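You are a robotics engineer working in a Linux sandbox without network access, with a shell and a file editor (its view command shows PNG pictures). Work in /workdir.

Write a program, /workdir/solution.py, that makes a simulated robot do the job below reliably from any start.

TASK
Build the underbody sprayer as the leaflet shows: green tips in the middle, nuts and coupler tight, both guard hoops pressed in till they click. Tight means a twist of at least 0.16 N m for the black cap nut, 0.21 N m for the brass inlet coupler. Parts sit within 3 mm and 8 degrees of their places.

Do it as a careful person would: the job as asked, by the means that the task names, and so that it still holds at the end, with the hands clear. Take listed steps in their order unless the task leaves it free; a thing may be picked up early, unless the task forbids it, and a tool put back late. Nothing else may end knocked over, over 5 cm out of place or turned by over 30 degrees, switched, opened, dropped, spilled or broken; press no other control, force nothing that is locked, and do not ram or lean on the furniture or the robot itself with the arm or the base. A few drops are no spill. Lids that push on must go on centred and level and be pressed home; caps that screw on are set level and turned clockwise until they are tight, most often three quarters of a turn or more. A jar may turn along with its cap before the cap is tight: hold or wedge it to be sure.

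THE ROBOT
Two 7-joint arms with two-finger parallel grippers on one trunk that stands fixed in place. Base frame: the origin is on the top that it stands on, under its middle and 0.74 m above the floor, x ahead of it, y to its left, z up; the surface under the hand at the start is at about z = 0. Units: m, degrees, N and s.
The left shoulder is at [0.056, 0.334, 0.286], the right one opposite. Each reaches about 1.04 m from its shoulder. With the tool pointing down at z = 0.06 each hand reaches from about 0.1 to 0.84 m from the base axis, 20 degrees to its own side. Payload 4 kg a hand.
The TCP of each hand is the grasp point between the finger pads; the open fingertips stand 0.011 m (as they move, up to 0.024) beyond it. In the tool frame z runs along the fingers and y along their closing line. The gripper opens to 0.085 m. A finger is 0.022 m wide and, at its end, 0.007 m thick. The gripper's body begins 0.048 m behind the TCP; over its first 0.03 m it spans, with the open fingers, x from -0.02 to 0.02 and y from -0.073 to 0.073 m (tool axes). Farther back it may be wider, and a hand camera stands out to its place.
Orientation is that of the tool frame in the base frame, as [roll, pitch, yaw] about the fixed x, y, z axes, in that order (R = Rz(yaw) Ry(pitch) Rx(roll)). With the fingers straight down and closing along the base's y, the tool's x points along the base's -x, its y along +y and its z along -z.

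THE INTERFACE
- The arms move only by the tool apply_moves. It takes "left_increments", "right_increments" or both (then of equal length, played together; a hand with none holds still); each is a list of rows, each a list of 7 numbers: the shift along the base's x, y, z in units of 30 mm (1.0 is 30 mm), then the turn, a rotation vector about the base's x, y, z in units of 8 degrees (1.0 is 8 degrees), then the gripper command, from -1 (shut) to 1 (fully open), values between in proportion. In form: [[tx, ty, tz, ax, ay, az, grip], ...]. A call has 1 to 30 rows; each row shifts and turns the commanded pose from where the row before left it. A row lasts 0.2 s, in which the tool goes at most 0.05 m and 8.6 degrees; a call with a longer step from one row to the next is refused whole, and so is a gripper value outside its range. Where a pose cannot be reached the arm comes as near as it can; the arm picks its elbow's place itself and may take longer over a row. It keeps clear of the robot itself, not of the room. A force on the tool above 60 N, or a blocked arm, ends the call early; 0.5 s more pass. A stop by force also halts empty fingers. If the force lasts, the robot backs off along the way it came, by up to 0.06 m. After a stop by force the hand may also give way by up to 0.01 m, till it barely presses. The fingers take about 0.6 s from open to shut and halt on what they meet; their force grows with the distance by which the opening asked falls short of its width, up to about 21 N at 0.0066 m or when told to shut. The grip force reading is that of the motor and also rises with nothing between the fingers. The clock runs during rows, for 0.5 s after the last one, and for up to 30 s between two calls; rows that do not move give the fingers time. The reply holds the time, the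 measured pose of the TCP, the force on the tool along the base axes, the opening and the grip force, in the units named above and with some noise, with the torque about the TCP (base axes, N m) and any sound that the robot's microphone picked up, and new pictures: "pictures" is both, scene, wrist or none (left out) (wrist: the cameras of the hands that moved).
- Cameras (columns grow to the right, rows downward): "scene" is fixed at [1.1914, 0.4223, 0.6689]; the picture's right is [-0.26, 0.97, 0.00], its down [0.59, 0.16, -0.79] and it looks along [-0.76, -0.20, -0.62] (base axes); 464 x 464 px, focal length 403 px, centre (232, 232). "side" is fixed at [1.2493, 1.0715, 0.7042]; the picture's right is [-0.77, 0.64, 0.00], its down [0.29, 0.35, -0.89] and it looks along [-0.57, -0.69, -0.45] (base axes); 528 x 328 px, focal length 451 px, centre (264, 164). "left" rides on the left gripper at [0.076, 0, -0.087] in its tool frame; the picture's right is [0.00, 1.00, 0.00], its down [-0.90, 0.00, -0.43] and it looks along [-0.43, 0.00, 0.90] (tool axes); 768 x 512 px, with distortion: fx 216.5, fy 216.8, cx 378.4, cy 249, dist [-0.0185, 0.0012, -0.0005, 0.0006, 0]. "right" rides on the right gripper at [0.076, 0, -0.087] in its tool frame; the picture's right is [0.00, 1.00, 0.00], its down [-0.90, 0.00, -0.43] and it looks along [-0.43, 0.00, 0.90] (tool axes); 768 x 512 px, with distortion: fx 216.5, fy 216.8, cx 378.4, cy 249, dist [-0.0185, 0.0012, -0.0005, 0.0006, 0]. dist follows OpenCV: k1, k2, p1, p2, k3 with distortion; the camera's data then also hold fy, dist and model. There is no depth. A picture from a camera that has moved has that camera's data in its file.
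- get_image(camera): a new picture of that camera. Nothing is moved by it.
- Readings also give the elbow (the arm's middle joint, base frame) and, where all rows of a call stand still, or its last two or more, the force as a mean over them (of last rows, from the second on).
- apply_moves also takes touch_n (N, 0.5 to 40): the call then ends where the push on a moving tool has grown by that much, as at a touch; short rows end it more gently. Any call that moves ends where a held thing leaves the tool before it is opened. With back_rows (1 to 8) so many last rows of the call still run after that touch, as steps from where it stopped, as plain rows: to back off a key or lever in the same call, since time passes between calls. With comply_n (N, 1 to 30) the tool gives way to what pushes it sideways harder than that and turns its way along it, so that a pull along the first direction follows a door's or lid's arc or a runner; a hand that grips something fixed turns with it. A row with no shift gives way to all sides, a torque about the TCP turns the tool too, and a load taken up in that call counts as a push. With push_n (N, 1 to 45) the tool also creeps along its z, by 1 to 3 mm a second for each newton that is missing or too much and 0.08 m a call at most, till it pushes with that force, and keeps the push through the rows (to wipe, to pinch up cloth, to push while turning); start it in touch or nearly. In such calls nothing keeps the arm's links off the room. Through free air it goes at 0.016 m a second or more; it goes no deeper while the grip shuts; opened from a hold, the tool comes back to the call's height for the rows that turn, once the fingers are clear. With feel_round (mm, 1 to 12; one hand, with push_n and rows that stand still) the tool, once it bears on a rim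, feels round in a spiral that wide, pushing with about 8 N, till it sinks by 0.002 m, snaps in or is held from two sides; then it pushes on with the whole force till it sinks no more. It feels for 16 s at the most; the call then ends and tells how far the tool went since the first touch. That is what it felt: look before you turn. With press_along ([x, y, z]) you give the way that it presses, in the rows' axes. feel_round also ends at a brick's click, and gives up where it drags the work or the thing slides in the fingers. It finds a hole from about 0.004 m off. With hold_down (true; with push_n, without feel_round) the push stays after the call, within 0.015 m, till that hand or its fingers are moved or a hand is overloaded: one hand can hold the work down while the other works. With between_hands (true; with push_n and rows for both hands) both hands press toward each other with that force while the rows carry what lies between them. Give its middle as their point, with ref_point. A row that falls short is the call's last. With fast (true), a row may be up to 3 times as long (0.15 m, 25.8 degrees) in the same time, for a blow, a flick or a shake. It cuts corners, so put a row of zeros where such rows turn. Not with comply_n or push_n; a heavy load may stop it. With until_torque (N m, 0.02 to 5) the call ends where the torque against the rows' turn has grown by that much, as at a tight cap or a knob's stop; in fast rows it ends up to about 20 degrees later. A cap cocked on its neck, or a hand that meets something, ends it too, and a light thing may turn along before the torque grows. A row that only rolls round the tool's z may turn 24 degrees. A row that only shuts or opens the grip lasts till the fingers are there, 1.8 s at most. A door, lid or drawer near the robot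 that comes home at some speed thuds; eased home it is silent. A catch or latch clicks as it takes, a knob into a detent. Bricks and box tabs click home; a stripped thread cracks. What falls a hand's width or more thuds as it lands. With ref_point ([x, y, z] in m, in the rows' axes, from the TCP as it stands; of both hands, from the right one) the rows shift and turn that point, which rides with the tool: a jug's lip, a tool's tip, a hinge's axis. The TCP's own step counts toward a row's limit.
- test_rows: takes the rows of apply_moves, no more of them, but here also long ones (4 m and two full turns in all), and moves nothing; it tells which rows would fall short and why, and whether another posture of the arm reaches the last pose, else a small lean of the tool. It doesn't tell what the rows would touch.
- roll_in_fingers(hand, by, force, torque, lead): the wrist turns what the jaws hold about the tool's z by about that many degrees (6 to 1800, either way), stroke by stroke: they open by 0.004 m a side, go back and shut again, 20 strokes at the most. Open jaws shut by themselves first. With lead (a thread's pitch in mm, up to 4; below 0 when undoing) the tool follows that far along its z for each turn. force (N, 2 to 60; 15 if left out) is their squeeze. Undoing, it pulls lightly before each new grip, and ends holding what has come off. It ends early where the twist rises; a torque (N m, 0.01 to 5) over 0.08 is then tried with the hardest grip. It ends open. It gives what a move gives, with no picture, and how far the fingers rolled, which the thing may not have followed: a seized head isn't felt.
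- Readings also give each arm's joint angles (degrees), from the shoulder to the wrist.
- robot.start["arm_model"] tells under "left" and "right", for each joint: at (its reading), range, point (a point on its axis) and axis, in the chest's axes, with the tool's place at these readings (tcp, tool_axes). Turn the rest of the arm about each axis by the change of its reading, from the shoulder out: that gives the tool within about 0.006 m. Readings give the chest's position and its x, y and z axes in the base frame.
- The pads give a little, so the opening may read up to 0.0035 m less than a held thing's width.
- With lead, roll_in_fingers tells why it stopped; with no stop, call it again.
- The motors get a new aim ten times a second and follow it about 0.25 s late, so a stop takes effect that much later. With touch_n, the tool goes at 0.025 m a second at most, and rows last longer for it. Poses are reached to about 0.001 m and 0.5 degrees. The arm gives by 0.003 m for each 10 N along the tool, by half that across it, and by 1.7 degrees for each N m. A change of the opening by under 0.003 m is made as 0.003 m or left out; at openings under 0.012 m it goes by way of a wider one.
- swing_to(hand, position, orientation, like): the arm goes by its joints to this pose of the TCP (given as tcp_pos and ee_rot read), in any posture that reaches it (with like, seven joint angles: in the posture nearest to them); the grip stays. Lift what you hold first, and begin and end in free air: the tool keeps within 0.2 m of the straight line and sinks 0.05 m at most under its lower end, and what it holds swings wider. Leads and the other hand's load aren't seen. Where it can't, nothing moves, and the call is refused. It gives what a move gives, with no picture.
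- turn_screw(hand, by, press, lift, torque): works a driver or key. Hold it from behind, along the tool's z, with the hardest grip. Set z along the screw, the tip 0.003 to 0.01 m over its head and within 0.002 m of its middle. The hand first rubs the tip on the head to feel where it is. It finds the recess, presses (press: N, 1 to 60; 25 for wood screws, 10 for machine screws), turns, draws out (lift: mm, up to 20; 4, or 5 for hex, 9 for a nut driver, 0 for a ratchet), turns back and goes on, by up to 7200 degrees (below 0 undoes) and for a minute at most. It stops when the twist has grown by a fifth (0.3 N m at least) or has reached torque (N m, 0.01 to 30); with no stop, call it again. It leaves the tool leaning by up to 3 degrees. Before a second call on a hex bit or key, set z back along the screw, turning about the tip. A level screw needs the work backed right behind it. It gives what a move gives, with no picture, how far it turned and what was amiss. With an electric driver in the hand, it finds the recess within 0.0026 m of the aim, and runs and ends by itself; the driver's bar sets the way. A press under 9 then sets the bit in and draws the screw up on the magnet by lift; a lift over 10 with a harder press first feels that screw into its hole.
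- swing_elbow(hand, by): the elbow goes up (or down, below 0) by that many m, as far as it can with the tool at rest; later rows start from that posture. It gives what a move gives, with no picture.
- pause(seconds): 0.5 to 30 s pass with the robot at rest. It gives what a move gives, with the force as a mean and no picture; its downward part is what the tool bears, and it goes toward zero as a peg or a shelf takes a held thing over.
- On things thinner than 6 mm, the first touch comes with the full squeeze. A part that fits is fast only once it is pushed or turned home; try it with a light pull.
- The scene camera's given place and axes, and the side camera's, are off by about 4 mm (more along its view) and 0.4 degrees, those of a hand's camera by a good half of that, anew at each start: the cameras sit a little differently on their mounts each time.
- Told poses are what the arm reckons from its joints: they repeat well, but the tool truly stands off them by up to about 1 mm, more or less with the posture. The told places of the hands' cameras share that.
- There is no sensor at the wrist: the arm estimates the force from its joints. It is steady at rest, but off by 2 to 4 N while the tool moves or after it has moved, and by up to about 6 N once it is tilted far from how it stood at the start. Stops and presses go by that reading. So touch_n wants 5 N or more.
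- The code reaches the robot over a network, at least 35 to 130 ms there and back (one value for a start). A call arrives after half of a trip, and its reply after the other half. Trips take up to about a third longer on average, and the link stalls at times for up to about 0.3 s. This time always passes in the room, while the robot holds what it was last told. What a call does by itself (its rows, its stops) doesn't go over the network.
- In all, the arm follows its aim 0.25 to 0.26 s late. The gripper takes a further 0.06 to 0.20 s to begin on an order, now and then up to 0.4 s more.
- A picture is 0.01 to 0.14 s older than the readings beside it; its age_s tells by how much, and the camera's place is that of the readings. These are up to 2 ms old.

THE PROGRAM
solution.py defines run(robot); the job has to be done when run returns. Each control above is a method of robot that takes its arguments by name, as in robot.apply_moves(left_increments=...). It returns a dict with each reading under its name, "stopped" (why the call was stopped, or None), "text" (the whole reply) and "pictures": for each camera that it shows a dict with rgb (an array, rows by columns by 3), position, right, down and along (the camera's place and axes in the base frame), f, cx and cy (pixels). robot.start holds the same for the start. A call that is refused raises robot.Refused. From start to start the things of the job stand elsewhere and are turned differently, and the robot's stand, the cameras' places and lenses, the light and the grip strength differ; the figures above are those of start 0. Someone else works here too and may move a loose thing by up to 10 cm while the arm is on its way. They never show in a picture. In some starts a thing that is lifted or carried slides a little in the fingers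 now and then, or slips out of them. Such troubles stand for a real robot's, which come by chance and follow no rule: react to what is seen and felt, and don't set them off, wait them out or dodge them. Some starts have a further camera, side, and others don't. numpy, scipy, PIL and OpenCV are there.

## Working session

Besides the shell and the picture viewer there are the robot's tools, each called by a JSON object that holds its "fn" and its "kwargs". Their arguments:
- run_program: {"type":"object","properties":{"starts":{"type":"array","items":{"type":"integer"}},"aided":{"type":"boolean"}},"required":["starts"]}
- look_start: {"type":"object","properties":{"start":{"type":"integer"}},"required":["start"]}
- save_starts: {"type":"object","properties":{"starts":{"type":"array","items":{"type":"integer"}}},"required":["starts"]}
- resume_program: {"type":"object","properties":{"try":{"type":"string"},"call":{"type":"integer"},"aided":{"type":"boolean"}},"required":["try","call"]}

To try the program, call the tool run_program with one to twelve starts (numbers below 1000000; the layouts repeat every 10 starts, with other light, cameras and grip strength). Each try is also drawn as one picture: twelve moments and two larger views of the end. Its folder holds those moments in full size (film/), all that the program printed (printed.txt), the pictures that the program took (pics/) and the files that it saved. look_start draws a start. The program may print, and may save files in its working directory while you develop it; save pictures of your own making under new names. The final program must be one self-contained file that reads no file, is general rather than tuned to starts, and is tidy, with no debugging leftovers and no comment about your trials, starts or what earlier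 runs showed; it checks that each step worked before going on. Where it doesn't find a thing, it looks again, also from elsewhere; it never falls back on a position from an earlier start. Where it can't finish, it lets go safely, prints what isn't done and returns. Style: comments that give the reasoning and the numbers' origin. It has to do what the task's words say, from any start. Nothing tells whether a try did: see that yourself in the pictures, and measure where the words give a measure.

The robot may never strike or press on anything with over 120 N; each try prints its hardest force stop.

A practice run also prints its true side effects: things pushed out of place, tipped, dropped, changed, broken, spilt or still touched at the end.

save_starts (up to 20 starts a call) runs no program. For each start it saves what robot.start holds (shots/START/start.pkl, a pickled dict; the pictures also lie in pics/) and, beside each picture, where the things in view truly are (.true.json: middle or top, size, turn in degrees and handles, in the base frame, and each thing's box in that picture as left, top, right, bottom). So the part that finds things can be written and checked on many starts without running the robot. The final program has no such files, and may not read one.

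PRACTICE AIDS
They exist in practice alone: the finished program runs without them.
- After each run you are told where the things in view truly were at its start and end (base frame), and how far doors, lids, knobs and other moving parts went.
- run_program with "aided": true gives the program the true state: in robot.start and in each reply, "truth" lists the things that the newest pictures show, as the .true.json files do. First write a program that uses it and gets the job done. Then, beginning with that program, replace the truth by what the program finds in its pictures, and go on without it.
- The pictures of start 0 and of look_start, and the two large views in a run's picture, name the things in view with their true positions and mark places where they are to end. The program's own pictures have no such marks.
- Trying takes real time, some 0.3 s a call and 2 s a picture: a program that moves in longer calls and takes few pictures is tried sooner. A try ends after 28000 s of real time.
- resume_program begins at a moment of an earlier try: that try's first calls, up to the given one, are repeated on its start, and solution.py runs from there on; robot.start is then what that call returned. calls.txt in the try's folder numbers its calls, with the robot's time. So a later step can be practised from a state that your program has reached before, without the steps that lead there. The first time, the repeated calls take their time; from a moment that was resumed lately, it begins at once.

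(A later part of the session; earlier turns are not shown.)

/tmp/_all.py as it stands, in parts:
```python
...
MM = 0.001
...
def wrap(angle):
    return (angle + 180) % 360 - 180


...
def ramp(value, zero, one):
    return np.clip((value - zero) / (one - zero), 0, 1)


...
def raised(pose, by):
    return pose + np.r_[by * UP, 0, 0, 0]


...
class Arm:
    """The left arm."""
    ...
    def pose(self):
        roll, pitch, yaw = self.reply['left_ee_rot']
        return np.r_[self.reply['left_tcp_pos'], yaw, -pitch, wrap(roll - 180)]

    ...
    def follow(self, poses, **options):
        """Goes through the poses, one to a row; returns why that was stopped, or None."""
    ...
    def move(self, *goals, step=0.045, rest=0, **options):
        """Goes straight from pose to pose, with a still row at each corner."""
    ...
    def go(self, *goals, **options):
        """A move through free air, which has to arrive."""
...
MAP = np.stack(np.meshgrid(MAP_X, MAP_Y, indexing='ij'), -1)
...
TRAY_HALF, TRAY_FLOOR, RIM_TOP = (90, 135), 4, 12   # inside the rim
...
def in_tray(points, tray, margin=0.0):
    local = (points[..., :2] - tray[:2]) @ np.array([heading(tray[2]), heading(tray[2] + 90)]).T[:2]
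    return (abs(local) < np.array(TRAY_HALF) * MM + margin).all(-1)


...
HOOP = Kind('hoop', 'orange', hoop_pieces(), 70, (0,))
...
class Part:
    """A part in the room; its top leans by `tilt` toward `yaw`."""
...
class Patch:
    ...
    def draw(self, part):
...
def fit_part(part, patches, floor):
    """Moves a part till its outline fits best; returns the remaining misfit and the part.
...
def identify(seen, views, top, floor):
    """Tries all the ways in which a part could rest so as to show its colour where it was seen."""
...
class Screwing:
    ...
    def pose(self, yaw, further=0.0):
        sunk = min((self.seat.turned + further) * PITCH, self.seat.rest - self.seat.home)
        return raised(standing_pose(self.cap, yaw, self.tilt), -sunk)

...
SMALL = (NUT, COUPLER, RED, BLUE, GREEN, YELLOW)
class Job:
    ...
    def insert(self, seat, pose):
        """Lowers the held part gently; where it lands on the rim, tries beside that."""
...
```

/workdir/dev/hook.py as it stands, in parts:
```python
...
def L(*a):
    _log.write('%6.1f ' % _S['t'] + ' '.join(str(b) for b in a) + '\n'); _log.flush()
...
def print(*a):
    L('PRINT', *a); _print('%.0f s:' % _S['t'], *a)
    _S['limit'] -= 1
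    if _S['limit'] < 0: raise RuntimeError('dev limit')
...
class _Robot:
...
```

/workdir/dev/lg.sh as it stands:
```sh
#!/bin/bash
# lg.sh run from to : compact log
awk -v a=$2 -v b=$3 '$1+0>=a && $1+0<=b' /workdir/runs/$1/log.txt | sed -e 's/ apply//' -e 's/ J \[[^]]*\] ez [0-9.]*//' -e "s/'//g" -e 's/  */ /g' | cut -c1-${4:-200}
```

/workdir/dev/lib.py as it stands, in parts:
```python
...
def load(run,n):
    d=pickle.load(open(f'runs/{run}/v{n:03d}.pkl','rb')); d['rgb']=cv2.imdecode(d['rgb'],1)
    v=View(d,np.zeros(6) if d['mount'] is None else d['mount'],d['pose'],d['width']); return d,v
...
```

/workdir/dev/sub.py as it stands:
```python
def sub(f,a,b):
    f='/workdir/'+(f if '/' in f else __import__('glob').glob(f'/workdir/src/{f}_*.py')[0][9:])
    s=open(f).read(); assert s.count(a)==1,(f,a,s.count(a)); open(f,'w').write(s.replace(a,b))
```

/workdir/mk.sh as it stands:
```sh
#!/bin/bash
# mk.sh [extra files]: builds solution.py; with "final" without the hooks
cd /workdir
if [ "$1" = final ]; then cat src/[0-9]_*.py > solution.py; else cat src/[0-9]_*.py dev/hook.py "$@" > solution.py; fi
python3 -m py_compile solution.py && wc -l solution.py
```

```bash
cd /workdir && dev/lg.sh 013_start39 455 490 170 | grep -v edges | sed 's/STOP stopped in row/STOP/; s/(left hand).*//' ; echo ....; dev/lg.sh 013_start39 613 660 170 | grep -v edges | sed 's/STOP stopped in row/STOP/; s/(left hand).*//' | cut -c1-130; echo ...;  dev/lg.sh 013_start39 791 835 170 | grep -v edges | sed 's/STOP stopped in row/STOP/; s/(left hand).*//' | cut -c1-130
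```

```text
 455.7 #272 3 p [665.9 173.5 80.2 -10.0 -0.0 -0.1] F [-1.3, 0.2, 3.6] Mz -0.11 w 42.5 
 455.7 VIEW 53
 455.7 identify black nut [665.6 172.5 16.5] yaw 0 tilt 0 score 0.90
 456.8 #274 1 p [665.8 173.3 80.5 -10.0 0.1 -0.1] F [-1.1, 0.2, 3.0] Mz -0.11 w 42.5 
 459.6 #275 11 {touch_n: 8} p [666.0 173.3 35.8 -10.0 0.1 -0.1] F [-0.1, -1.7, 2.6] Mz 0.05 w 42.5 
 461.2 #276 1 p [666.0 173.1 36.1 -10.0 0.1 -0.1] F [-0.2, -1.7, 2.9] Mz 0.05 w 31.6 
 463.4 #277 8 p [665.9 173.7 81.4 -10.0 0.1 -0.1] F [-1.6, -2.2, 0.1] Mz -0.17 w 31.6 
 463.4 PUT black nut (-46, -12)
 466.9 #278 14 p [413.8 139.2 175.2 59.7 -0.0 0.1] F [-0.5, -1.3, 0.8] Mz -0.05 w 31.6 
 466.9 VIEW 54
 466.9 INHAND black nut shift 0.8 0.2 0.0 score 0.92 TRUE off -1.5 1.3 0.6 tilt 0
 466.9 SEEN green tip [455.0 205.7 91.5] yaw 172 tilt 0 score 0.91
 466.9 LOCATE black nut [455.0 205.7 86.5] yaw 172 tilt 0 score 0.00 off bar model 2.9 1.0 0.0
 468.8 #280 2 p [455.4 205.4 154.2 60.1 0.1 -0.1] F [-0.9, -1.6, 1.2] Mz -0.05 w 31.2 
 470.2 #281 4 {touch_n: 8} p [455.1 205.0 138.2 60.1 0.1 -0.1] F [-1.2, -0.3, 1.2] Mz -0.02 w 31.2 
 476.2 #282 29 {touch_n: 6} p [454.7 205.8 109.4 60.1 0.1 -0.1] F [-2.2, -2.3, 3.9] Mz -0.03 w 31.2 STOP 27 
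 476.2 INSERTED True above rest 3.3 nudge -0.3 -0.1
 477.7 #283 1 p [454.6 204.8 109.3 60.1 0.1 -0.1] F [0.9, -1.8, 2.0] Mz -0.06 w 39.4 
 479.3 #284 5 p [455.0 205.2 154.2 60.1 0.1 -0.1] F [-2.1, 0.5, 0.6] Mz -0.14 w 39.4 
 481.4 #285 3 p [415.7 138.2 175.4 61.5 0.1 0.2] F [1.0, 0.1, 2.3] Mz -0.05 w 39.4 
 481.4 VIEW 55
 481.4 SEEN black nut [454.4 206.2 86.5] yaw 172 tilt 0 score 0.77
 483.2 #287 2 p [454.0 205.6 151.0 61.5 0.1 0.3] F [0.9, -1.3, 0.4] Mz -0.06 w 44.5 
 486.0 #288 11 {touch_n: 8} p [454.4 206.0 105.3 61.5 0.1 0.3] F [0.6, -0.4, 2.8] Mz 0.06 w 44.5 
 486.0 SCREW 0 61.52886549971757 -98.47113450028243
 487.5 #289 1 p [453.6 206.0 105.0 61.2 0.3 0.2] F [-2.6, 1.4, 2.5] Mz -0.02 w 31.2 
....
 613.0 #371 10 p [409.8 169.3 195.9 -0.1 5.2 0.1] F [-0.6, 1.0, 1.2] Mz -0.1 w 31.2 
 613.0 VIEW 64
 613.0 INHAND black nut shift 0.6 -0.3 -0.0 score 0.92 TRUE off 0.1 2.3 0.9 tilt 5
 613.0 SURVEY bar [ 0.4098 0.202 171.9195] tray [0.7202 0.1727 0.0525] leaflet [ 0.421 -0.076 166. ] mount [-2.5092 1.1036 -3.3473
 613.0 black nut [705.0 328.5 12.5] yaw 0 tilt 0 score 0.87
 613.0 brass coupler [555.1 56.5 16.4] yaw 167 tilt 96 score 0.87
 615.3 #373 5 p [294.3 245.6 159.1 -20.0 -0.2 0.1] F [1.0, -0.4, 1.9] Mz -0.06 w 31.2 
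 615.3 VIEW 65
 615.3 INHAND black nut shift 0.9 -0.7 -0.0 score 0.91 TRUE off 0.9 1.3 1.0 tilt 0
 615.3 SEEN green tip [366.4 220.8 91.5] yaw 172 tilt 0 score 0.89
 615.3 DONE green tip (46, -12) turned 0
 615.3 PUT black nut (46, -12)
 618.6 #375 12 p [327.9 154.9 175.4 59.8 -0.0 -0.3] F [-0.3, 1.0, 0.6] Mz -0.02 w 31.2 
 618.6 VIEW 66
 618.6 INHAND black nut shift 0.7 0.1 0.0 score 0.92 TRUE off -2.0 0.9 0.3 tilt 0
 618.6 SEEN green tip [366.7 221.6 91.5] yaw 172 tilt 0 score 0.88
 618.6 LOCATE black nut [366.7 221.6 86.5] yaw 172 tilt 0 score 0.00 off bar model 0.8 1.2 0.0
 619.7 #377 2 p [365.9 222.1 153.8 59.7 -0.2 -0.2] F [-1.3, -0.7, 0.5] Mz -0.01 w 31.2 
 621.1 #378 4 {touch_n: 8} p [367.1 221.3 138.4 60.2 -0.0 -0.1] F [-1.2, 0.6, 1.6] Mz -0.06 w 31.2 
 626.9 #379 29 {touch_n: 6} p [366.8 220.6 110.5 60.2 -0.0 -0.1] F [0.6, 0.3, 4.0] Mz -0.13 w 31.2 STOP 26 
 628.7 #380 6 p [366.9 221.4 137.9 60.2 -0.0 -0.2] F [-0.9, -0.6, 0.5] Mz -0.06 w 31.2 
 629.4 #381 1 {touch_n: 8} p [366.7 222.4 138.7 59.7 -0.0 -0.2] F [-0.8, -1.7, 0.6] Mz -0.06 w 31.2 
 634.0 #382 29 {touch_n: 6} p [366.7 221.8 116.8 59.7 -0.0 -0.2] F [0.3, 0.8, 2.6] Mz -0.01 w 31.2 STOP 20 
 635.5 #383 5 p [367.3 222.0 138.9 60.2 -0.3 0.2] F [-1.4, -1.3, -0.5] Mz -0.09 w 31.2 
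 636.3 #384 1 {touch_n: 8} p [366.2 221.1 138.1 60.2 0.3 0.0] F [-1.0, 0.0, 0.8] Mz -0.12 w 31.2 
 641.9 #385 29 {touch_n: 6} p [366.4 221.2 110.8 60.2 0.2 0.1] F [-0.2, 0.3, 3.0] Mz -0.08 w 31.2 STOP 25 
 643.7 #386 6 p [366.2 220.6 137.5 59.8 0.1 -0.1] F [-0.7, -0.2, -0.7] Mz -0.06 w 31.2 
 644.4 #387 1 {touch_n: 8} p [365.0 221.6 137.3 59.8 0.1 0.0] F [-0.7, -0.4, 1.1] Mz -0.03 w 31.2 
 650.4 #388 29 {touch_n: 6} p [364.7 221.0 109.0 59.8 -0.3 -0.3] F [-1.3, 0.9, 1.8] Mz -0.06 w 31.2 STOP 27 
 650.4 INSERTED True above rest 3.4 nudge -1.8 -0.2
 651.9 #389 1 p [365.1 221.0 109.2 59.8 -0.3 -0.3] F [-0.8, -1.0, 2.3] Mz -0.04 w 39.4 
 653.5 #390 5 p [365.3 221.8 153.7 59.8 -0.3 -0.4] F [-1.4, -0.5, 1.0] Mz -0.06 w 39.4 
 654.7 #391 3 p [327.8 155.3 175.6 59.4 0.1 0.1] F [0.4, 0.3, 0.5] Mz -0.09 w 39.4 
 654.7 VIEW 67
 654.7 SEEN black nut [366.1 221.1 86.5] yaw 172 tilt 0 score 0.74
 656.0 #393 2 p [365.6 221.4 151.0 59.4 -0.1 0.2] F [-1.0, -1.6, 1.5] Mz -0.07 w 44.5 
 658.8 #394 11 {touch_n: 8} p [366.2 221.2 105.2 59.4 -0.0 0.3] F [-1.0, 0.0, 2.2] Mz -0.03 w 44.5 
 658.8 SCREW 0 59.332253766688666 -100.66774623331133
 659.9 #395 1 p [365.7 221.5 105.2 59.4 0.3 -0.1] F [-1.1, 0.4, 1.8] Mz -0.04 w 30.8 
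...
 791.2 #491 23 p [247.0 172.0 175.3 60.1 -0.1 0.3] F [1.4, 1.1, 0.5] Mz -0.04 w 31.6 
 791.2 VIEW 76
 791.2 INHAND black nut shift 0.1 -0.1 -0.0 score 0.93 TRUE off -0.3 0.1 0.4 tilt 0
 791.2 SEEN yellow tip [286.2 236.5 91.5] yaw 170 tilt 0 score 0.73
 791.2 LOCATE black nut [286.2 236.5 86.5] yaw 170 tilt 0 score 0.00 off bar model 1.9 -1.2 0.0
 792.5 #493 2 p [286.5 236.1 155.6 60.1 0.2 -0.1] F [-1.1, -0.8, 0.9] Mz -0.03 w 31.6 
 794.1 #494 5 {touch_n: 8} p [286.4 236.3 139.0 60.1 0.2 0.0] F [-0.5, 0.2, 1.8] Mz -0.04 w 31.6 
 799.9 #495 29 {touch_n: 6} p [286.1 235.9 111.3 60.1 0.2 0.0] F [-0.7, -0.8, 3.5] Mz -0.13 w 31.6 STOP 26 
 801.6 #496 6 p [286.6 236.5 139.9 60.1 -0.5 -0.1] F [-0.3, -0.8, -1.2] Mz -0.15 w 31.6 
 802.4 #497 1 {touch_n: 8} p [286.5 237.4 138.7 60.1 -0.5 0.0] F [-0.6, -0.9, -0.5] Mz -0.13 w 31.6 
 807.0 #498 29 {touch_n: 6} p [286.5 237.5 117.5 60.1 -0.5 0.0] F [-1.3, -0.8, 2.4] Mz -0.06 w 31.6 STOP 20 
 808.5 #499 5 p [286.5 237.1 139.5 59.5 0.2 -0.1] F [-0.4, 0.0, -0.2] Mz -0.07 w 31.6 
 809.5 #500 1 {touch_n: 8} p [285.9 235.1 139.1 60.0 0.2 -0.1] F [-1.6, 0.1, 0.9] Mz 0.01 w 31.6 
 815.1 #501 29 {touch_n: 6} p [285.7 235.5 111.1 60.1 0.2 -0.1] F [-1.0, -1.5, 3.9] Mz -0.07 w 31.6 STOP 25 
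 816.9 #502 6 p [285.9 235.3 139.2 60.0 -0.0 0.2] F [-0.9, -1.3, 0.4] Mz -0.09 w 31.6 
 817.7 #503 1 {touch_n: 8} p [285.6 236.5 139.4 60.0 -0.1 0.2] F [0.1, -2.5, 0.3] Mz -0.13 w 31.6 
 823.6 #504 29 {touch_n: 6} p [285.3 236.2 110.3 60.0 -0.0 0.3] F [-0.5, 0.8, 1.5] Mz -0.18 w 31.6 STOP 26 
 823.6 INSERTED True above rest 3.9 nudge -0.8 -0.1
 824.6 #505 1 p [285.3 236.2 110.2 60.0 -0.0 0.3] F [-0.3, 0.7, 1.2] Mz -0.18 w 39.8 
 826.2 #506 5 p [285.4 236.4 155.4 59.6 -0.1 0.0] F [-1.2, -1.2, 0.4] Mz -0.15 w 39.8 
 827.5 #507 3 p [242.4 174.8 175.5 56.4 -0.1 -0.3] F [0.3, 1.8, 1.7] Mz -0.04 w 39.8 
 827.5 VIEW 77
 827.5 SEEN black nut [284.7 236.6 86.5] yaw 170 tilt 0 score 0.75
 828.8 #509 2 p [284.8 237.4 151.2 56.4 -0.2 -0.2] F [-1.2, -1.6, 1.7] Mz -0.04 w 43.7 
 831.6 #510 11 {touch_n: 8} p [284.2 237.0 105.3 56.4 -0.1 -0.1] F [-0.2, 0.2, 3.5] Mz 0.1 w 43.7 
 831.6 SCREW 0 56.36375047464408 -103.63624952535592
 832.8 #511 1 p [283.9 237.4 105.5 56.4 -0.1 0.0] F [-2.4, 1.1, 3.3] Mz 0.06 w 31.6 
```

```bash
cd /workdir && sed -n 376,381p runs/013_start39/calls.txt | cut -c1-200; cat > /tmp/exp.py <<'E'

def run(robot):
    r = _Robot(robot); arm = Arm(r); arm.opening = 0
    def true(tag):
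        t = robot.get_image(camera='left').get('truth') or []
        L(tag, [(x['name'][:9], x['centre'], x['yaw'], x['tilt']) for x in t if 'bar' in x['name'] or ('nut' in x['name'] and abs(x['centre'][0] - .366) < .02)])
    base = np.array([.3667, .2216, .1056, 60, 0, 0])
    true('start')
    for dx, dy, w, f in (0, 0, 3, 8), (-3.2, -3, 4, 6), (1.5, -2.5, 3, 6), (0.3, 0.8, 4, 8):
        p = base + [dx * MM, dy * MM, 0, 0, 0, 0]
        arm.go(raised(p, .03), step=.006)
        arm.move(raised(p, -0.002), step=0.0012, touch_n=6)
        L('landed', (arm.pose[2] - base[2]) * 1000)
        arm.follow([arm.aim] * 5, push_n=f, feel_round=w)
        L('felt', (arm.pose - base)[:3] * 1000, arm.reply['text'][-400:])
        true('after')
        arm.go(raised(arm.aim, .03), step=.006)
E
./mk.sh /tmp/exp.py
```

```text
376 618.7 s get_image
377 619.7 s apply_moves
378 621.1 s apply_moves
379 626.9 s apply_moves
380 628.7 s apply_moves
381 629.4 s apply_moves
1615 solution.py
```

{"fn": "resume_program", "kwargs": {"try": "013_start39", "call": 378, "aided": true}}

```text
start 39: the program ran to its end; ended at 710 s after 21 calls; force stops 0; side effects: bar nut3 is still touched; picture: runs/014_start39/film.png
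truly, at the start (base frame, m): spray bar middle [0.404, 0.198, 0.039], turned 172.0 degrees; blue strainer middle [0.75, 0.328, 0.016], turned 102.0 degrees; yellow spray tip middle [0.722, 0.274, 0.016], turned -90.0 degrees; blue strainer middle [0.756, 0.24, 0.02], turned 12.0 degrees; green spray tip middle [0.722, 0.222, 0.016], turned -90.0 degrees; blue strainer middle [0.77, 0.005, 0.009], turned 166.0 degrees; green spray tip middle [0.742, 0.089, 0.015], turned 19.0 degrees; blue strainer middle [0.778, 0.118, 0.02], turned -90.0 degrees; yellow spray tip middle [0.722, 0.17, 0.016], turned -90.0 degrees; red strainer middle [0.655, 0.342, 0.016], turned 137.0 degrees; black cap nut middle [0.705, 0.328, 0.013], turned -89.0 degrees; black cap nut middle [0.666, 0.222, 0.017], turned -90.0 degrees; black cap nut middle [0.666, 0.17, 0.017], turned -90.0 degrees; black cap nut middle [0.666, 0.118, 0.017], turned -90.0 degrees; brass inlet coupler middle [0.541, 0.059, 0.016], turned 167.0 degrees; orange guard hoop middle [0.152, 0.185, 0.053], turned 174.0 degrees
truly, at the end (base frame, m): spray bar middle [0.406, 0.202, 0.039], turned 171.0 degrees; blue strainer middle [0.538, 0.192, 0.071], turned 83.0 degrees; yellow spray tip middle [0.278, 0.235, 0.091], turned -108.0 degrees; blue strainer middle [0.454, 0.207, 0.07], turned 1.0 degrees; green spray tip middle [0.453, 0.206, 0.091], turned -97.0 degrees; blue strainer middle [0.278, 0.235, 0.071], turned 76.0 degrees; green spray tip middle [0.363, 0.221, 0.091], turned 38.0 degrees; blue strainer middle [0.363, 0.221, 0.071], turned -89.0 degrees; yellow spray tip middle [0.537, 0.193, 0.091], turned -98.0 degrees; red strainer middle [0.399, 0.157, 0.071], turned 105.0 degrees; black cap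 nut middle [0.705, 0.328, 0.013], turned -89.0 degrees; black cap nut middle [0.538, 0.193, 0.081], turned -20.0 degrees; black cap nut middle [0.453, 0.206, 0.08], turned -109.0 degrees; black cap nut middle [0.365, 0.221, 0.114], turned -15.0 degrees; brass inlet coupler middle [0.541, 0.059, 0.016], turned 167.0 degrees; orange guard hoop middle [0.152, 0.185, 0.053], turned 174.0 degrees
```

```bash
cd /workdir && dev/lg.sh 014_start39 0 9999 420 | sed 's/STOP stopped in row/STOP/; s/(left hand).*asked.*//' | cut -c1-420 | grep -v "^ *[0-9.]* felt" | grep -v "^left\|^right\|^chest"
```

```text
 0.0 start [(spray bar, [0.409, 0.2, 0.039], 172.0, 0), (black cap, [0.368, 0.219, 0.119], -16.0, 0)]
 622.1 #1 1 p [365.9 221.0 135.3 59.8 -0.0 -0.1] F [0.6, -1.0, 2.8] Mz -0.07 w 31.2 
 627.6 #2 27 {touch_n: 6} p [365.4 220.7 109.6 59.7 -0.1 0.0] F [-0.7, 0.3, 4.4] Mz -0.08 w 31.2 STOP 24 
 627.6 landed 4.0000000000000036
 644.7 #3 5 {push_n: 8, feel_round: 3} p [366.9 222.3 106.3 61.2 0.3 0.2] F [-7.5, 3.9, 8.8] Mz -0.02 w 30.8 the left tool went since the first touch: [0.0011, 0.0014, -0.0032]
the left tool went since the first touch: [0.0011, 0.0014, -0.0032]
 644.7 after [(spray bar, [0.412, 0.202, 0.039], 171.0, 0), (black cap, [0.368, 0.22, 0.087], -14.0, 0)]
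 646.6 #4 6 p [368.8 220.4 135.2 60.2 0.3 0.2] F [-0.7, 0.8, -0.4] Mz -0.12 w 30.8 
 647.6 #5 1 p [365.1 217.4 134.6 59.2 -0.1 0.0] F [0.4, 1.4, 0.1] Mz -0.08 w 30.8 
 650.9 #6 27 {touch_n: 6} p [365.0 217.3 120.7 59.2 -0.1 0.0] F [-0.2, 0.2, 3.7] Mz -0.1 w 30.8 STOP 14 
 650.9 landed 15.100000000000001
 657.7 #7 5 {push_n: 6, feel_round: 4} p [367.4 219.7 106.1 59.2 0.2 0.4] F [-1.6, 0.1, 3.8] Mz -0.04 w 30.8 STOP 5 (left hand): it sank and bears again, or is held from two sides; the commanded pose is now th the left tool went since the first touch: [0.002, 0.0021, -0.0145]
the left tool went since the first touch: [0.002, 0.0021, -0.0145]
stopped in row 5 (left hand): it sank and bears again, or is held from two sides; the commanded pose is now the measured one
 657.7 after [(spray bar, [0.412, 0.199, 0.039], 172.0, 0), (black cap, [0.368, 0.218, 0.087], -16.0, 0)]
 659.6 #8 6 p [367.7 219.4 136.4 59.2 0.2 0.4] F [-0.4, -1.1, -0.8] Mz -0.08 w 30.8 
 660.4 #9 1 p [367.8 219.0 135.9 60.0 -0.1 0.2] F [-1.9, -0.9, 0.2] Mz 0.0 w 30.8 
 665.8 #10 27 {touch_n: 6} p [367.7 219.4 109.6 60.0 -0.0 0.3] F [-0.6, -0.2, 2.1] Mz -0.07 w 30.8 STOP 24 
 665.8 landed 4.0000000000000036
 682.9 #11 5 {push_n: 6, feel_round: 3} p [368.7 224.0 105.9 59.5 0.1 0.3] F [-3.2, 0.5, 5.4] Mz -0.1 w 30.8 the left tool went since the first touch: [0.0014, 0.0048, -0.0032]
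the left tool went since the first touch: [0.0014, 0.0048, -0.0032]
 682.9 after [(spray bar, [0.413, 0.203, 0.039], 171.0, 0), (black cap, [0.37, 0.222, 0.087], -15.0, 0)]
 684.8 #12 6 p [367.9 224.1 133.4 59.0 -0.2 0.7] F [-0.5, -1.4, -0.4] Mz -0.15 w 30.8 
 685.6 #13 1 p [367.3 222.2 134.2 59.5 0.1 0.2] F [-0.8, -0.3, 0.9] Mz -0.14 w 30.8 
 691.1 #14 27 {touch_n: 6} p [367.8 223.4 107.9 59.6 0.3 0.3] F [0.0, -0.7, 1.4] Mz -0.1 w 30.8 STOP 25 
 691.1 landed 2.2999999999999963
 708.3 #15 5 {push_n: 8, feel_round: 4} p [367.8 222.4 105.3 60.4 0.2 0.0] F [5.0, -2.1, 7.4] Mz -0.2 w 30.8 the left tool went since the first touch: [0.001, -0.0004, -0.0007]
the left tool went since the first touch: [0.001, -0.0004, -0.0007]
 708.3 after [(spray bar, [0.413, 0.201, 0.039], 171.0, 0), (black cap, [0.369, 0.221, 0.087], -15.0, 0)]
 710.2 #16 6 p [363.6 222.9 132.0 59.8 0.2 0.0] F [-0.4, -0.7, 0.3] Mz -0.07 w 30.8 
```

```bash
cd /workdir && cat > dev/t_tips.py <<'E'
exec(open('dev/lib.py').read())
import re
def cases():
    for run in ('013_start31','013_start33','013_start39'):
        n=None
        for l in open(f'runs/{run}/log.txt'):
            m=re.match(r' *([\d.]+) VIEW (\d+)',l)
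            if m: n=int(m[2])
            m=re.match(r' *([\d.]+) identify (\w+) (\w+) \[([^]]*)\] .*score (.*)',l)
            if m and float(m[5])>.5 and m[3] in sys.argv[1]:
                yield run,n,m[2],m[3],np.array(m[4].split(),float)/1000
KINDS={k.name:k for k in SMALL+(HOOP,)}
top=np.ones(MAP.shape[:2],np.uint8)
for run,n,col,fam,p in cases():
    (d0,v0),(d1,v1)=load(run,n-1),load(run,n)
    c=min([t for t in d1['truth'] if fam in t['name']],key=lambda t:np.linalg.norm(t['centre']-p))
    if c['tilt']==0 and len(sys.argv)<3: continue
    floor=TRAY_FLOOR*MM*in_tray(p,d1['tray'])
    t=time.time(); f=identify(Part(KINDS[col+' '+fam],p+[.002,-.001,0]),[v0,v1],top,floor)
    print(run[-2:],n,col,'floor',floor,'tilt %.0f true %d'%(f.tilt,c['tilt']),'yaw %.0f'%wrap(f.yaw),'off',((f.middle-c['centre'])*1000).round(1),'score %.2f'%f.score,'%.1fs'%(time.time()-t))
E
python3 - <<'E'
import sys; sys.path.insert(0,'dev')
from sub import sub
sub('2',"""            golden = lambda: ramp(-v - 1.2 * u, 0.16, 0.42) * ramp(u, -0.25, -0.1)
""","")
sub('2',"'yellow': golden,","'yellow': lambda: ramp(-v - 1.2 * u, 0.3, 0.8) * ramp(u, -0.25, -0.1),")
E
python3 dev/t_tips.py tip all
```

```text
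31 29 yellow floor 0.0 tilt 0 true 0 yaw 0 off [-1.2 -0.4  0. ] score 0.79 0.3s
31 33 yellow floor 0.004 tilt 0 true 0 yaw 0 off [-1.   0.3 -1. ] score 0.75 0.3s
31 37 green floor 0.004 tilt 0 true 0 yaw 0 off [-1.5  0.3  0. ] score 0.88 0.3s
31 41 green floor 0.004 tilt 108 true 105 yaw -64 off [-0.7 -0.4  0.3] score 0.91 0.3s
31 43 green floor 0.0 tilt 135 true 42 yaw 97 off [-0.5  0.5  0.1] score 0.84 0.3s
31 45 green floor 0.0 tilt 180 true 42 yaw 0 off [-0.7  0.4  1.2] score 0.77 0.3s
31 47 green floor 0.0 tilt 180 true 42 yaw 0 off [-0.7 -0.3  1.2] score 0.82 0.3s
31 49 green floor 0.0 tilt 0 true 0 yaw 0 off [-1.1  0.2  0. ] score 0.88 0.3s
33 29 green floor 0.004 tilt 0 true 0 yaw 0 off [-1.4  1.4 -1. ] score 0.86 0.3s
33 33 yellow floor 0.004 tilt 0 true 0 yaw 0 off [-0.7  1.6 -1. ] score 0.71 0.3s
33 37 green floor 0.004 tilt 0 true 0 yaw 0 off [-0.6  1.6  0. ] score 0.88 0.3s
33 41 yellow floor 0.004 tilt 64 true 66 yaw -89 off [-0.6  2.2  0.2] score 0.79 0.3s
33 43 yellow floor 0.0 tilt 111 true 105 yaw 158 off [-1.3  0.8  0.6] score 0.92 0.3s
33 45 yellow floor 0.0 tilt 111 true 105 yaw 158 off [-1.7  0.6  0.7] score 0.89 0.3s
33 54 yellow floor 0.0 tilt 110 true 105 yaw -162 off [-2.3  0.7 -0.4] score 0.90 0.3s
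33 56 yellow floor 0.0 tilt 109 true 105 yaw -162 off [-2.4  1.  -0.6] score 0.89 0.3s
33 58 yellow floor 0.0 tilt 180 true 42 yaw 0 off [-0.5  0.4  1.2] score 0.81 0.3s
33 60 yellow floor 0.0 tilt 180 true 42 yaw 0 off [-0.3  1.3  1.2] score 0.81 0.3s
33 62 yellow floor 0.0 tilt 180 true 42 yaw 0 off [-0.3  1.3  1.2] score 0.82 0.3s
33 64 yellow floor 0.0 tilt 0 true 0 yaw 0 off [-1.4  1.9  0. ] score 0.80 0.3s
39 33 green floor 0.004 tilt 0 true 0 yaw 0 off [-0.1  1.4 -1. ] score 0.88 0.3s
39 37 yellow floor 0.004 tilt 0 true 0 yaw 0 off [ 0.   1.3 -1. ] score 0.73 0.3s
39 41 yellow floor 0.004 tilt 0 true 0 yaw 0 off [-0.2  1.1 -1. ] score 0.74 0.3s
39 45 green floor 0.004 tilt 0 true 0 yaw 0 off [-0.1  1.1  0. ] score 0.87 0.3s
```

```bash
cd /workdir && python3 - <<'E'
import sys; sys.path.insert(0,'dev')
from sub import sub
sub('4','''def fit_part(part, patches, floor):
    """Moves a part till its outline fits best; returns the remaining misfit and the part.

    A lying part may be propped on a ring or a rim, so its tilt and height are free as well.
    """''','''def fit_part(part, patches, floor, propped=False):
    """Moves a part till its outline fits best; returns the remaining misfit and the part.

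    For a part that is propped on a ring or a rim, tilt and height are free as well.
    """''')
sub('4',"    free = 5 if 10 < part.tilt < 170 else 3 if part.kind is HOOP else 2\n","    free = 5 if propped else 3 if 0 < part.tilt < 180 or part.kind is HOOP else 2\n")
sub('4','''    def misfit(self, part):''','''    def drawn_to_colour(self, part):
        """The part, shifted so that its colour lies in the mean where that colour is seen."""
        drawn = self.draw(part)[..., 0] + 1e-9
        seen = self.seen[..., 0] * self.round(drawn, 0.008) + 1e-9
        shift = np.subtract(center_of_mass(seen), center_of_mass(drawn * self.known + 1e-9))
        return replace(part, middle=part.middle + np.r_[shift[::-1], 0] * self.cell)

    def round(self, drawn, margin):
        return self.known * cv2.dilate(drawn, np.ones((2 * round(margin / self.cell) + 1,) * 2))

    def misfit(self, part):''')
sub('4','''        near = self.known * cv2.dilate(drawn, np.ones((2 * round(0.004 / self.cell) + 1,) * 2))
''','''        near = self.round(drawn, 0.004)
''')
sub('4','''            guesses.append((sum((patch.misfit(guess) ** 2).sum() for patch in patches), guess))
        for _, guess in sorted(guesses, key=lambda pair: pair[0])[:2]:
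            misfit, part = fit_part(guess, patches, floor)
            if part.upright:
                fits.append((misfit, part))
            elif 20 < part.tilt < 160 or part.tilt == 180:
                fits.append((1.15 * misfit, part))   # there are many such ways to fit by chance
''','''            guess = patches[0].drawn_to_colour(guess)
            guesses.append((sum((patch.misfit(guess) ** 2).sum() for patch in patches), guess))
        for _, guess in sorted(guesses, key=lambda pair: pair[0])[:2]:
            # The more ways there are to fit by chance, the better a fit has to be.
            misfit, part = fit_part(guess, patches, floor)
            fits.append((misfit * (1.1 if tilt else 1), part))
            if 0 < tilt < 180:
                misfit, part = fit_part(part, patches, floor, propped=True)
                if abs(part.tilt - tilt) < 28 and part.tilt > 20:
                    fits.append((1.35 * misfit, part))
''')
sub('4',"(0, 45, 105, 180)","(0, 42, 105, 180)")
sub('4',"12.5, (0, 90))\nHOOP","12.5, (0, 90, 109))\nHOOP")
sub('0',"import map_coordinates","import center_of_mass, map_coordinates")
sub('2',"ramp(-v - 1.2 * u, 0.3, 0.8)","ramp(-v - 1.2 * u, 0.25, 0.65)")
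E
python3 dev/t_tips.py tip all;python3 dev/t_tips.py strainer,coupler,nut
```

```text
31 29 yellow floor 0.0 tilt 0 true 0 yaw 0 off [-1.1 -0.4  0. ] score 0.84 0.5s
31 33 yellow floor 0.004 tilt 0 true 0 yaw 0 off [-1.   0.3 -1. ] score 0.84 0.4s
31 37 green floor 0.004 tilt 0 true 0 yaw 0 off [-1.5  0.3  0. ] score 0.88 0.4s
31 41 green floor 0.004 tilt 105 true 105 yaw -64 off [-0.8  0.1 -0.7] score 0.89 0.4s
31 43 green floor 0.0 tilt 42 true 42 yaw 95 off [-0.5  0.7  0.3] score 0.91 0.5s
31 45 green floor 0.0 tilt 42 true 42 yaw 95 off [-0.6  0.7  0.3] score 0.89 0.5s
31 47 green floor 0.0 tilt 42 true 42 yaw 96 off [-0.9  0.6  0.3] score 0.91 0.7s
31 49 green floor 0.0 tilt 0 true 0 yaw 0 off [-1.1  0.3  0. ] score 0.88 0.5s
33 29 green floor 0.004 tilt 0 true 0 yaw 0 off [-1.4  1.3 -1. ] score 0.86 0.5s
33 33 yellow floor 0.004 tilt 0 true 0 yaw 0 off [-0.7  1.6 -1. ] score 0.82 0.5s
33 37 green floor 0.004 tilt 0 true 0 yaw 0 off [-0.6  1.6  0. ] score 0.88 0.5s
33 41 yellow floor 0.004 tilt 65 true 66 yaw -88 off [-0.6  2.   0.6] score 0.86 0.6s
33 43 yellow floor 0.0 tilt 105 true 105 yaw 158 off [-1.3  0.8  0.3] score 0.89 0.5s
33 45 yellow floor 0.0 tilt 114 true 105 yaw 158 off [-1.7  0.6  1.9] score 0.91 0.5s
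33 54 yellow floor 0.0 tilt 113 true 105 yaw -161 off [-2.3  0.6  0.4] score 0.90 0.4s
33 56 yellow floor 0.0 tilt 105 true 105 yaw -162 off [-2.3  1.  -0.7] score 0.87 0.4s
33 58 yellow floor 0.0 tilt 42 true 42 yaw -178 off [-1.6  0.8  0.3] score 0.87 0.5s
33 60 yellow floor 0.0 tilt 42 true 42 yaw -177 off [-1.4  1.4  0.3] score 0.86 0.4s
33 62 yellow floor 0.0 tilt 42 true 42 yaw -177 off [-1.5  1.4  0.3] score 0.86 0.4s
33 64 yellow floor 0.0 tilt 0 true 0 yaw 0 off [-1.4  1.8  0. ] score 0.84 0.4s
39 33 green floor 0.004 tilt 0 true 0 yaw 0 off [-0.2  1.4 -1. ] score 0.88 0.5s
39 37 yellow floor 0.004 tilt 0 true 0 yaw 0 off [ 0.1  1.3 -1. ] score 0.82 0.4s
39 41 yellow floor 0.004 tilt 0 true 0 yaw 0 off [-0.2  1.2 -1. ] score 0.82 0.5s
39 45 green floor 0.004 tilt 0 true 0 yaw 0 off [-0.1  1.1  0. ] score 0.87 0.5s
33 95 brass floor 0.0 tilt 90 true 88 yaw 75 off [ -3.1 -10.7  -1.1] score 0.89 1.1s
33 105 brass floor 0.0 tilt 109 true 111 yaw -62 off [-6.3 13.   5.1] score 0.91 1.1s
33 135 brass floor 0.0 tilt 109 true 111 yaw -17 off [-14.1   4.2   5.1] score 0.84 1.1s
33 137 brass floor 0.0 tilt 109 true 111 yaw -19 off [-13.    5.1   5.1] score 0.93 1.1s
33 139 brass floor 0.0 tilt 90 true 90 yaw 80 off [ -2.5 -10.7  -0.1] score 0.87 1.1s
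39 25 blue floor 0.0 tilt 83 true 83 yaw -110 off [-3.6 -9.1  1. ] score 0.83 0.4s
39 27 blue floor 0.0 tilt 83 true 83 yaw 138 off [-9.9  9.   1. ] score 0.89 0.4s
39 79 brass floor 0.0 tilt 90 true 90 yaw 166 off [11.5 -2.8 -0.1] score 0.88 1.1s
```

```bash
cd /workdir && for r in 31 33 39; do grep -E "edges 2[67]0" runs/013_start$r/log.txt | awk '{printf "%s:%s ", $3, $NF}'; echo; done; grep -E "edges (20|40|80) " runs/013_start3[139]/log.txt | awk '{a[$4]=a[$4]" "$NF} END{for(k in a) print k, a[k]}'; for r in 31 33 39; do echo; grep -B1 -E " (TAKE|PUT) " runs/013_start$r/log.txt | grep -o "J \[[^]]*\]" | awk -F'[][,]' '{printf "%d/%d/%d/%d ", $2,$4,$6,$7}'; done
```

```text
260:0.82 270:0.24 270:0.70 270:0.83 270:0.81 270:0.72 270:0.83 270:0.96 270:0.79 270:0.86 270:0.94 270:0.93 270:1.00 
260:0.79 270:0.57 270:0.27 270:0.53 270:0.57 270:0.56 270:0.67 270:0.69 270:0.70 270:0.80 270:0.84 270:0.82 260:0.42 270:0.23 270:0.76 270:0.98 270:0.93 270:0.89 270:0.95 260:0.39 260:0.34 270:0.11 270:0.70 270:0.78 260:0.31 270:0.23 270:0.76 260:0.39 270:0.15 270:0.74 260:0.14 260:0.35 270:0.27 270:0.83 260:0.37 270:0.13 270:0.75 260:0.37 270:0.23 270:0.78 260:0.42 
260:0.73 270:0.43 270:0.17 270:0.53 270:0.39 270:0.52 270:0.63 270:0.68 270:0.28 270:0.58 270:0.70 270:0.85 270:0.80 270:0.81 270:0.88 260:0.22 260:0.37 260:0.35 270:0.12 270:0.55 270:0.63 260:0.32 
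[  0.57 0.54
20  0.65 0.50 0.70 0.95 0.90 0.80 0.80 0.80 0.55 0.80 0.80 0.90 0.80 0.90 1.00
40  1.00 0.80 0.47 0.78 0.47 0.82 0.60 0.82 0.50 1.00 0.50 0.97 0.60 0.97 0.55 0.93 0.62

17/14/-13/61 14/13/-12/86 5/16/-16/69 9/16/-15/70 22/-11/10/68 -2/-3/3/75 12/-6/5/75 16/-9/8/68 46/33/11/47 42/72/122/-69 42/72/121/-68 29/68/121/-77 
8/11/-10/81 4/12/-11/68 12/10/-10/71 19/8/-9/60 14/6/-6/74 11/4/-4/73 15/4/-4/76 23/5/-3/77 0/-8/-13/-15 5/17/-24/97 -4/5/-14/90 -3/-8/6/64 -5/-9/8/44 6/-12/11/62 24/21/-19/66 35/39/-35/73 28/48/-43/70 23/35/-24/102 39/46/-40/51 62/76/-51/62 26/45/-32/107 41/50/-42/54 
3/12/-12/79 5/12/-10/61 9/10/-10/83 17/6/-6/78 38/-5/5/39 38/-3/3/105 36/-5/4/45 11/6/-6/73 16/7/-6/76 8/8/-7/72 19/0/0/68 11/2/-1/62 36/53/-47/75 36/43/-39/73 4/9/-8/67 22/-34/25/94 12/-37/34/50 67/-3/10/46 70/-15/9/52 
```

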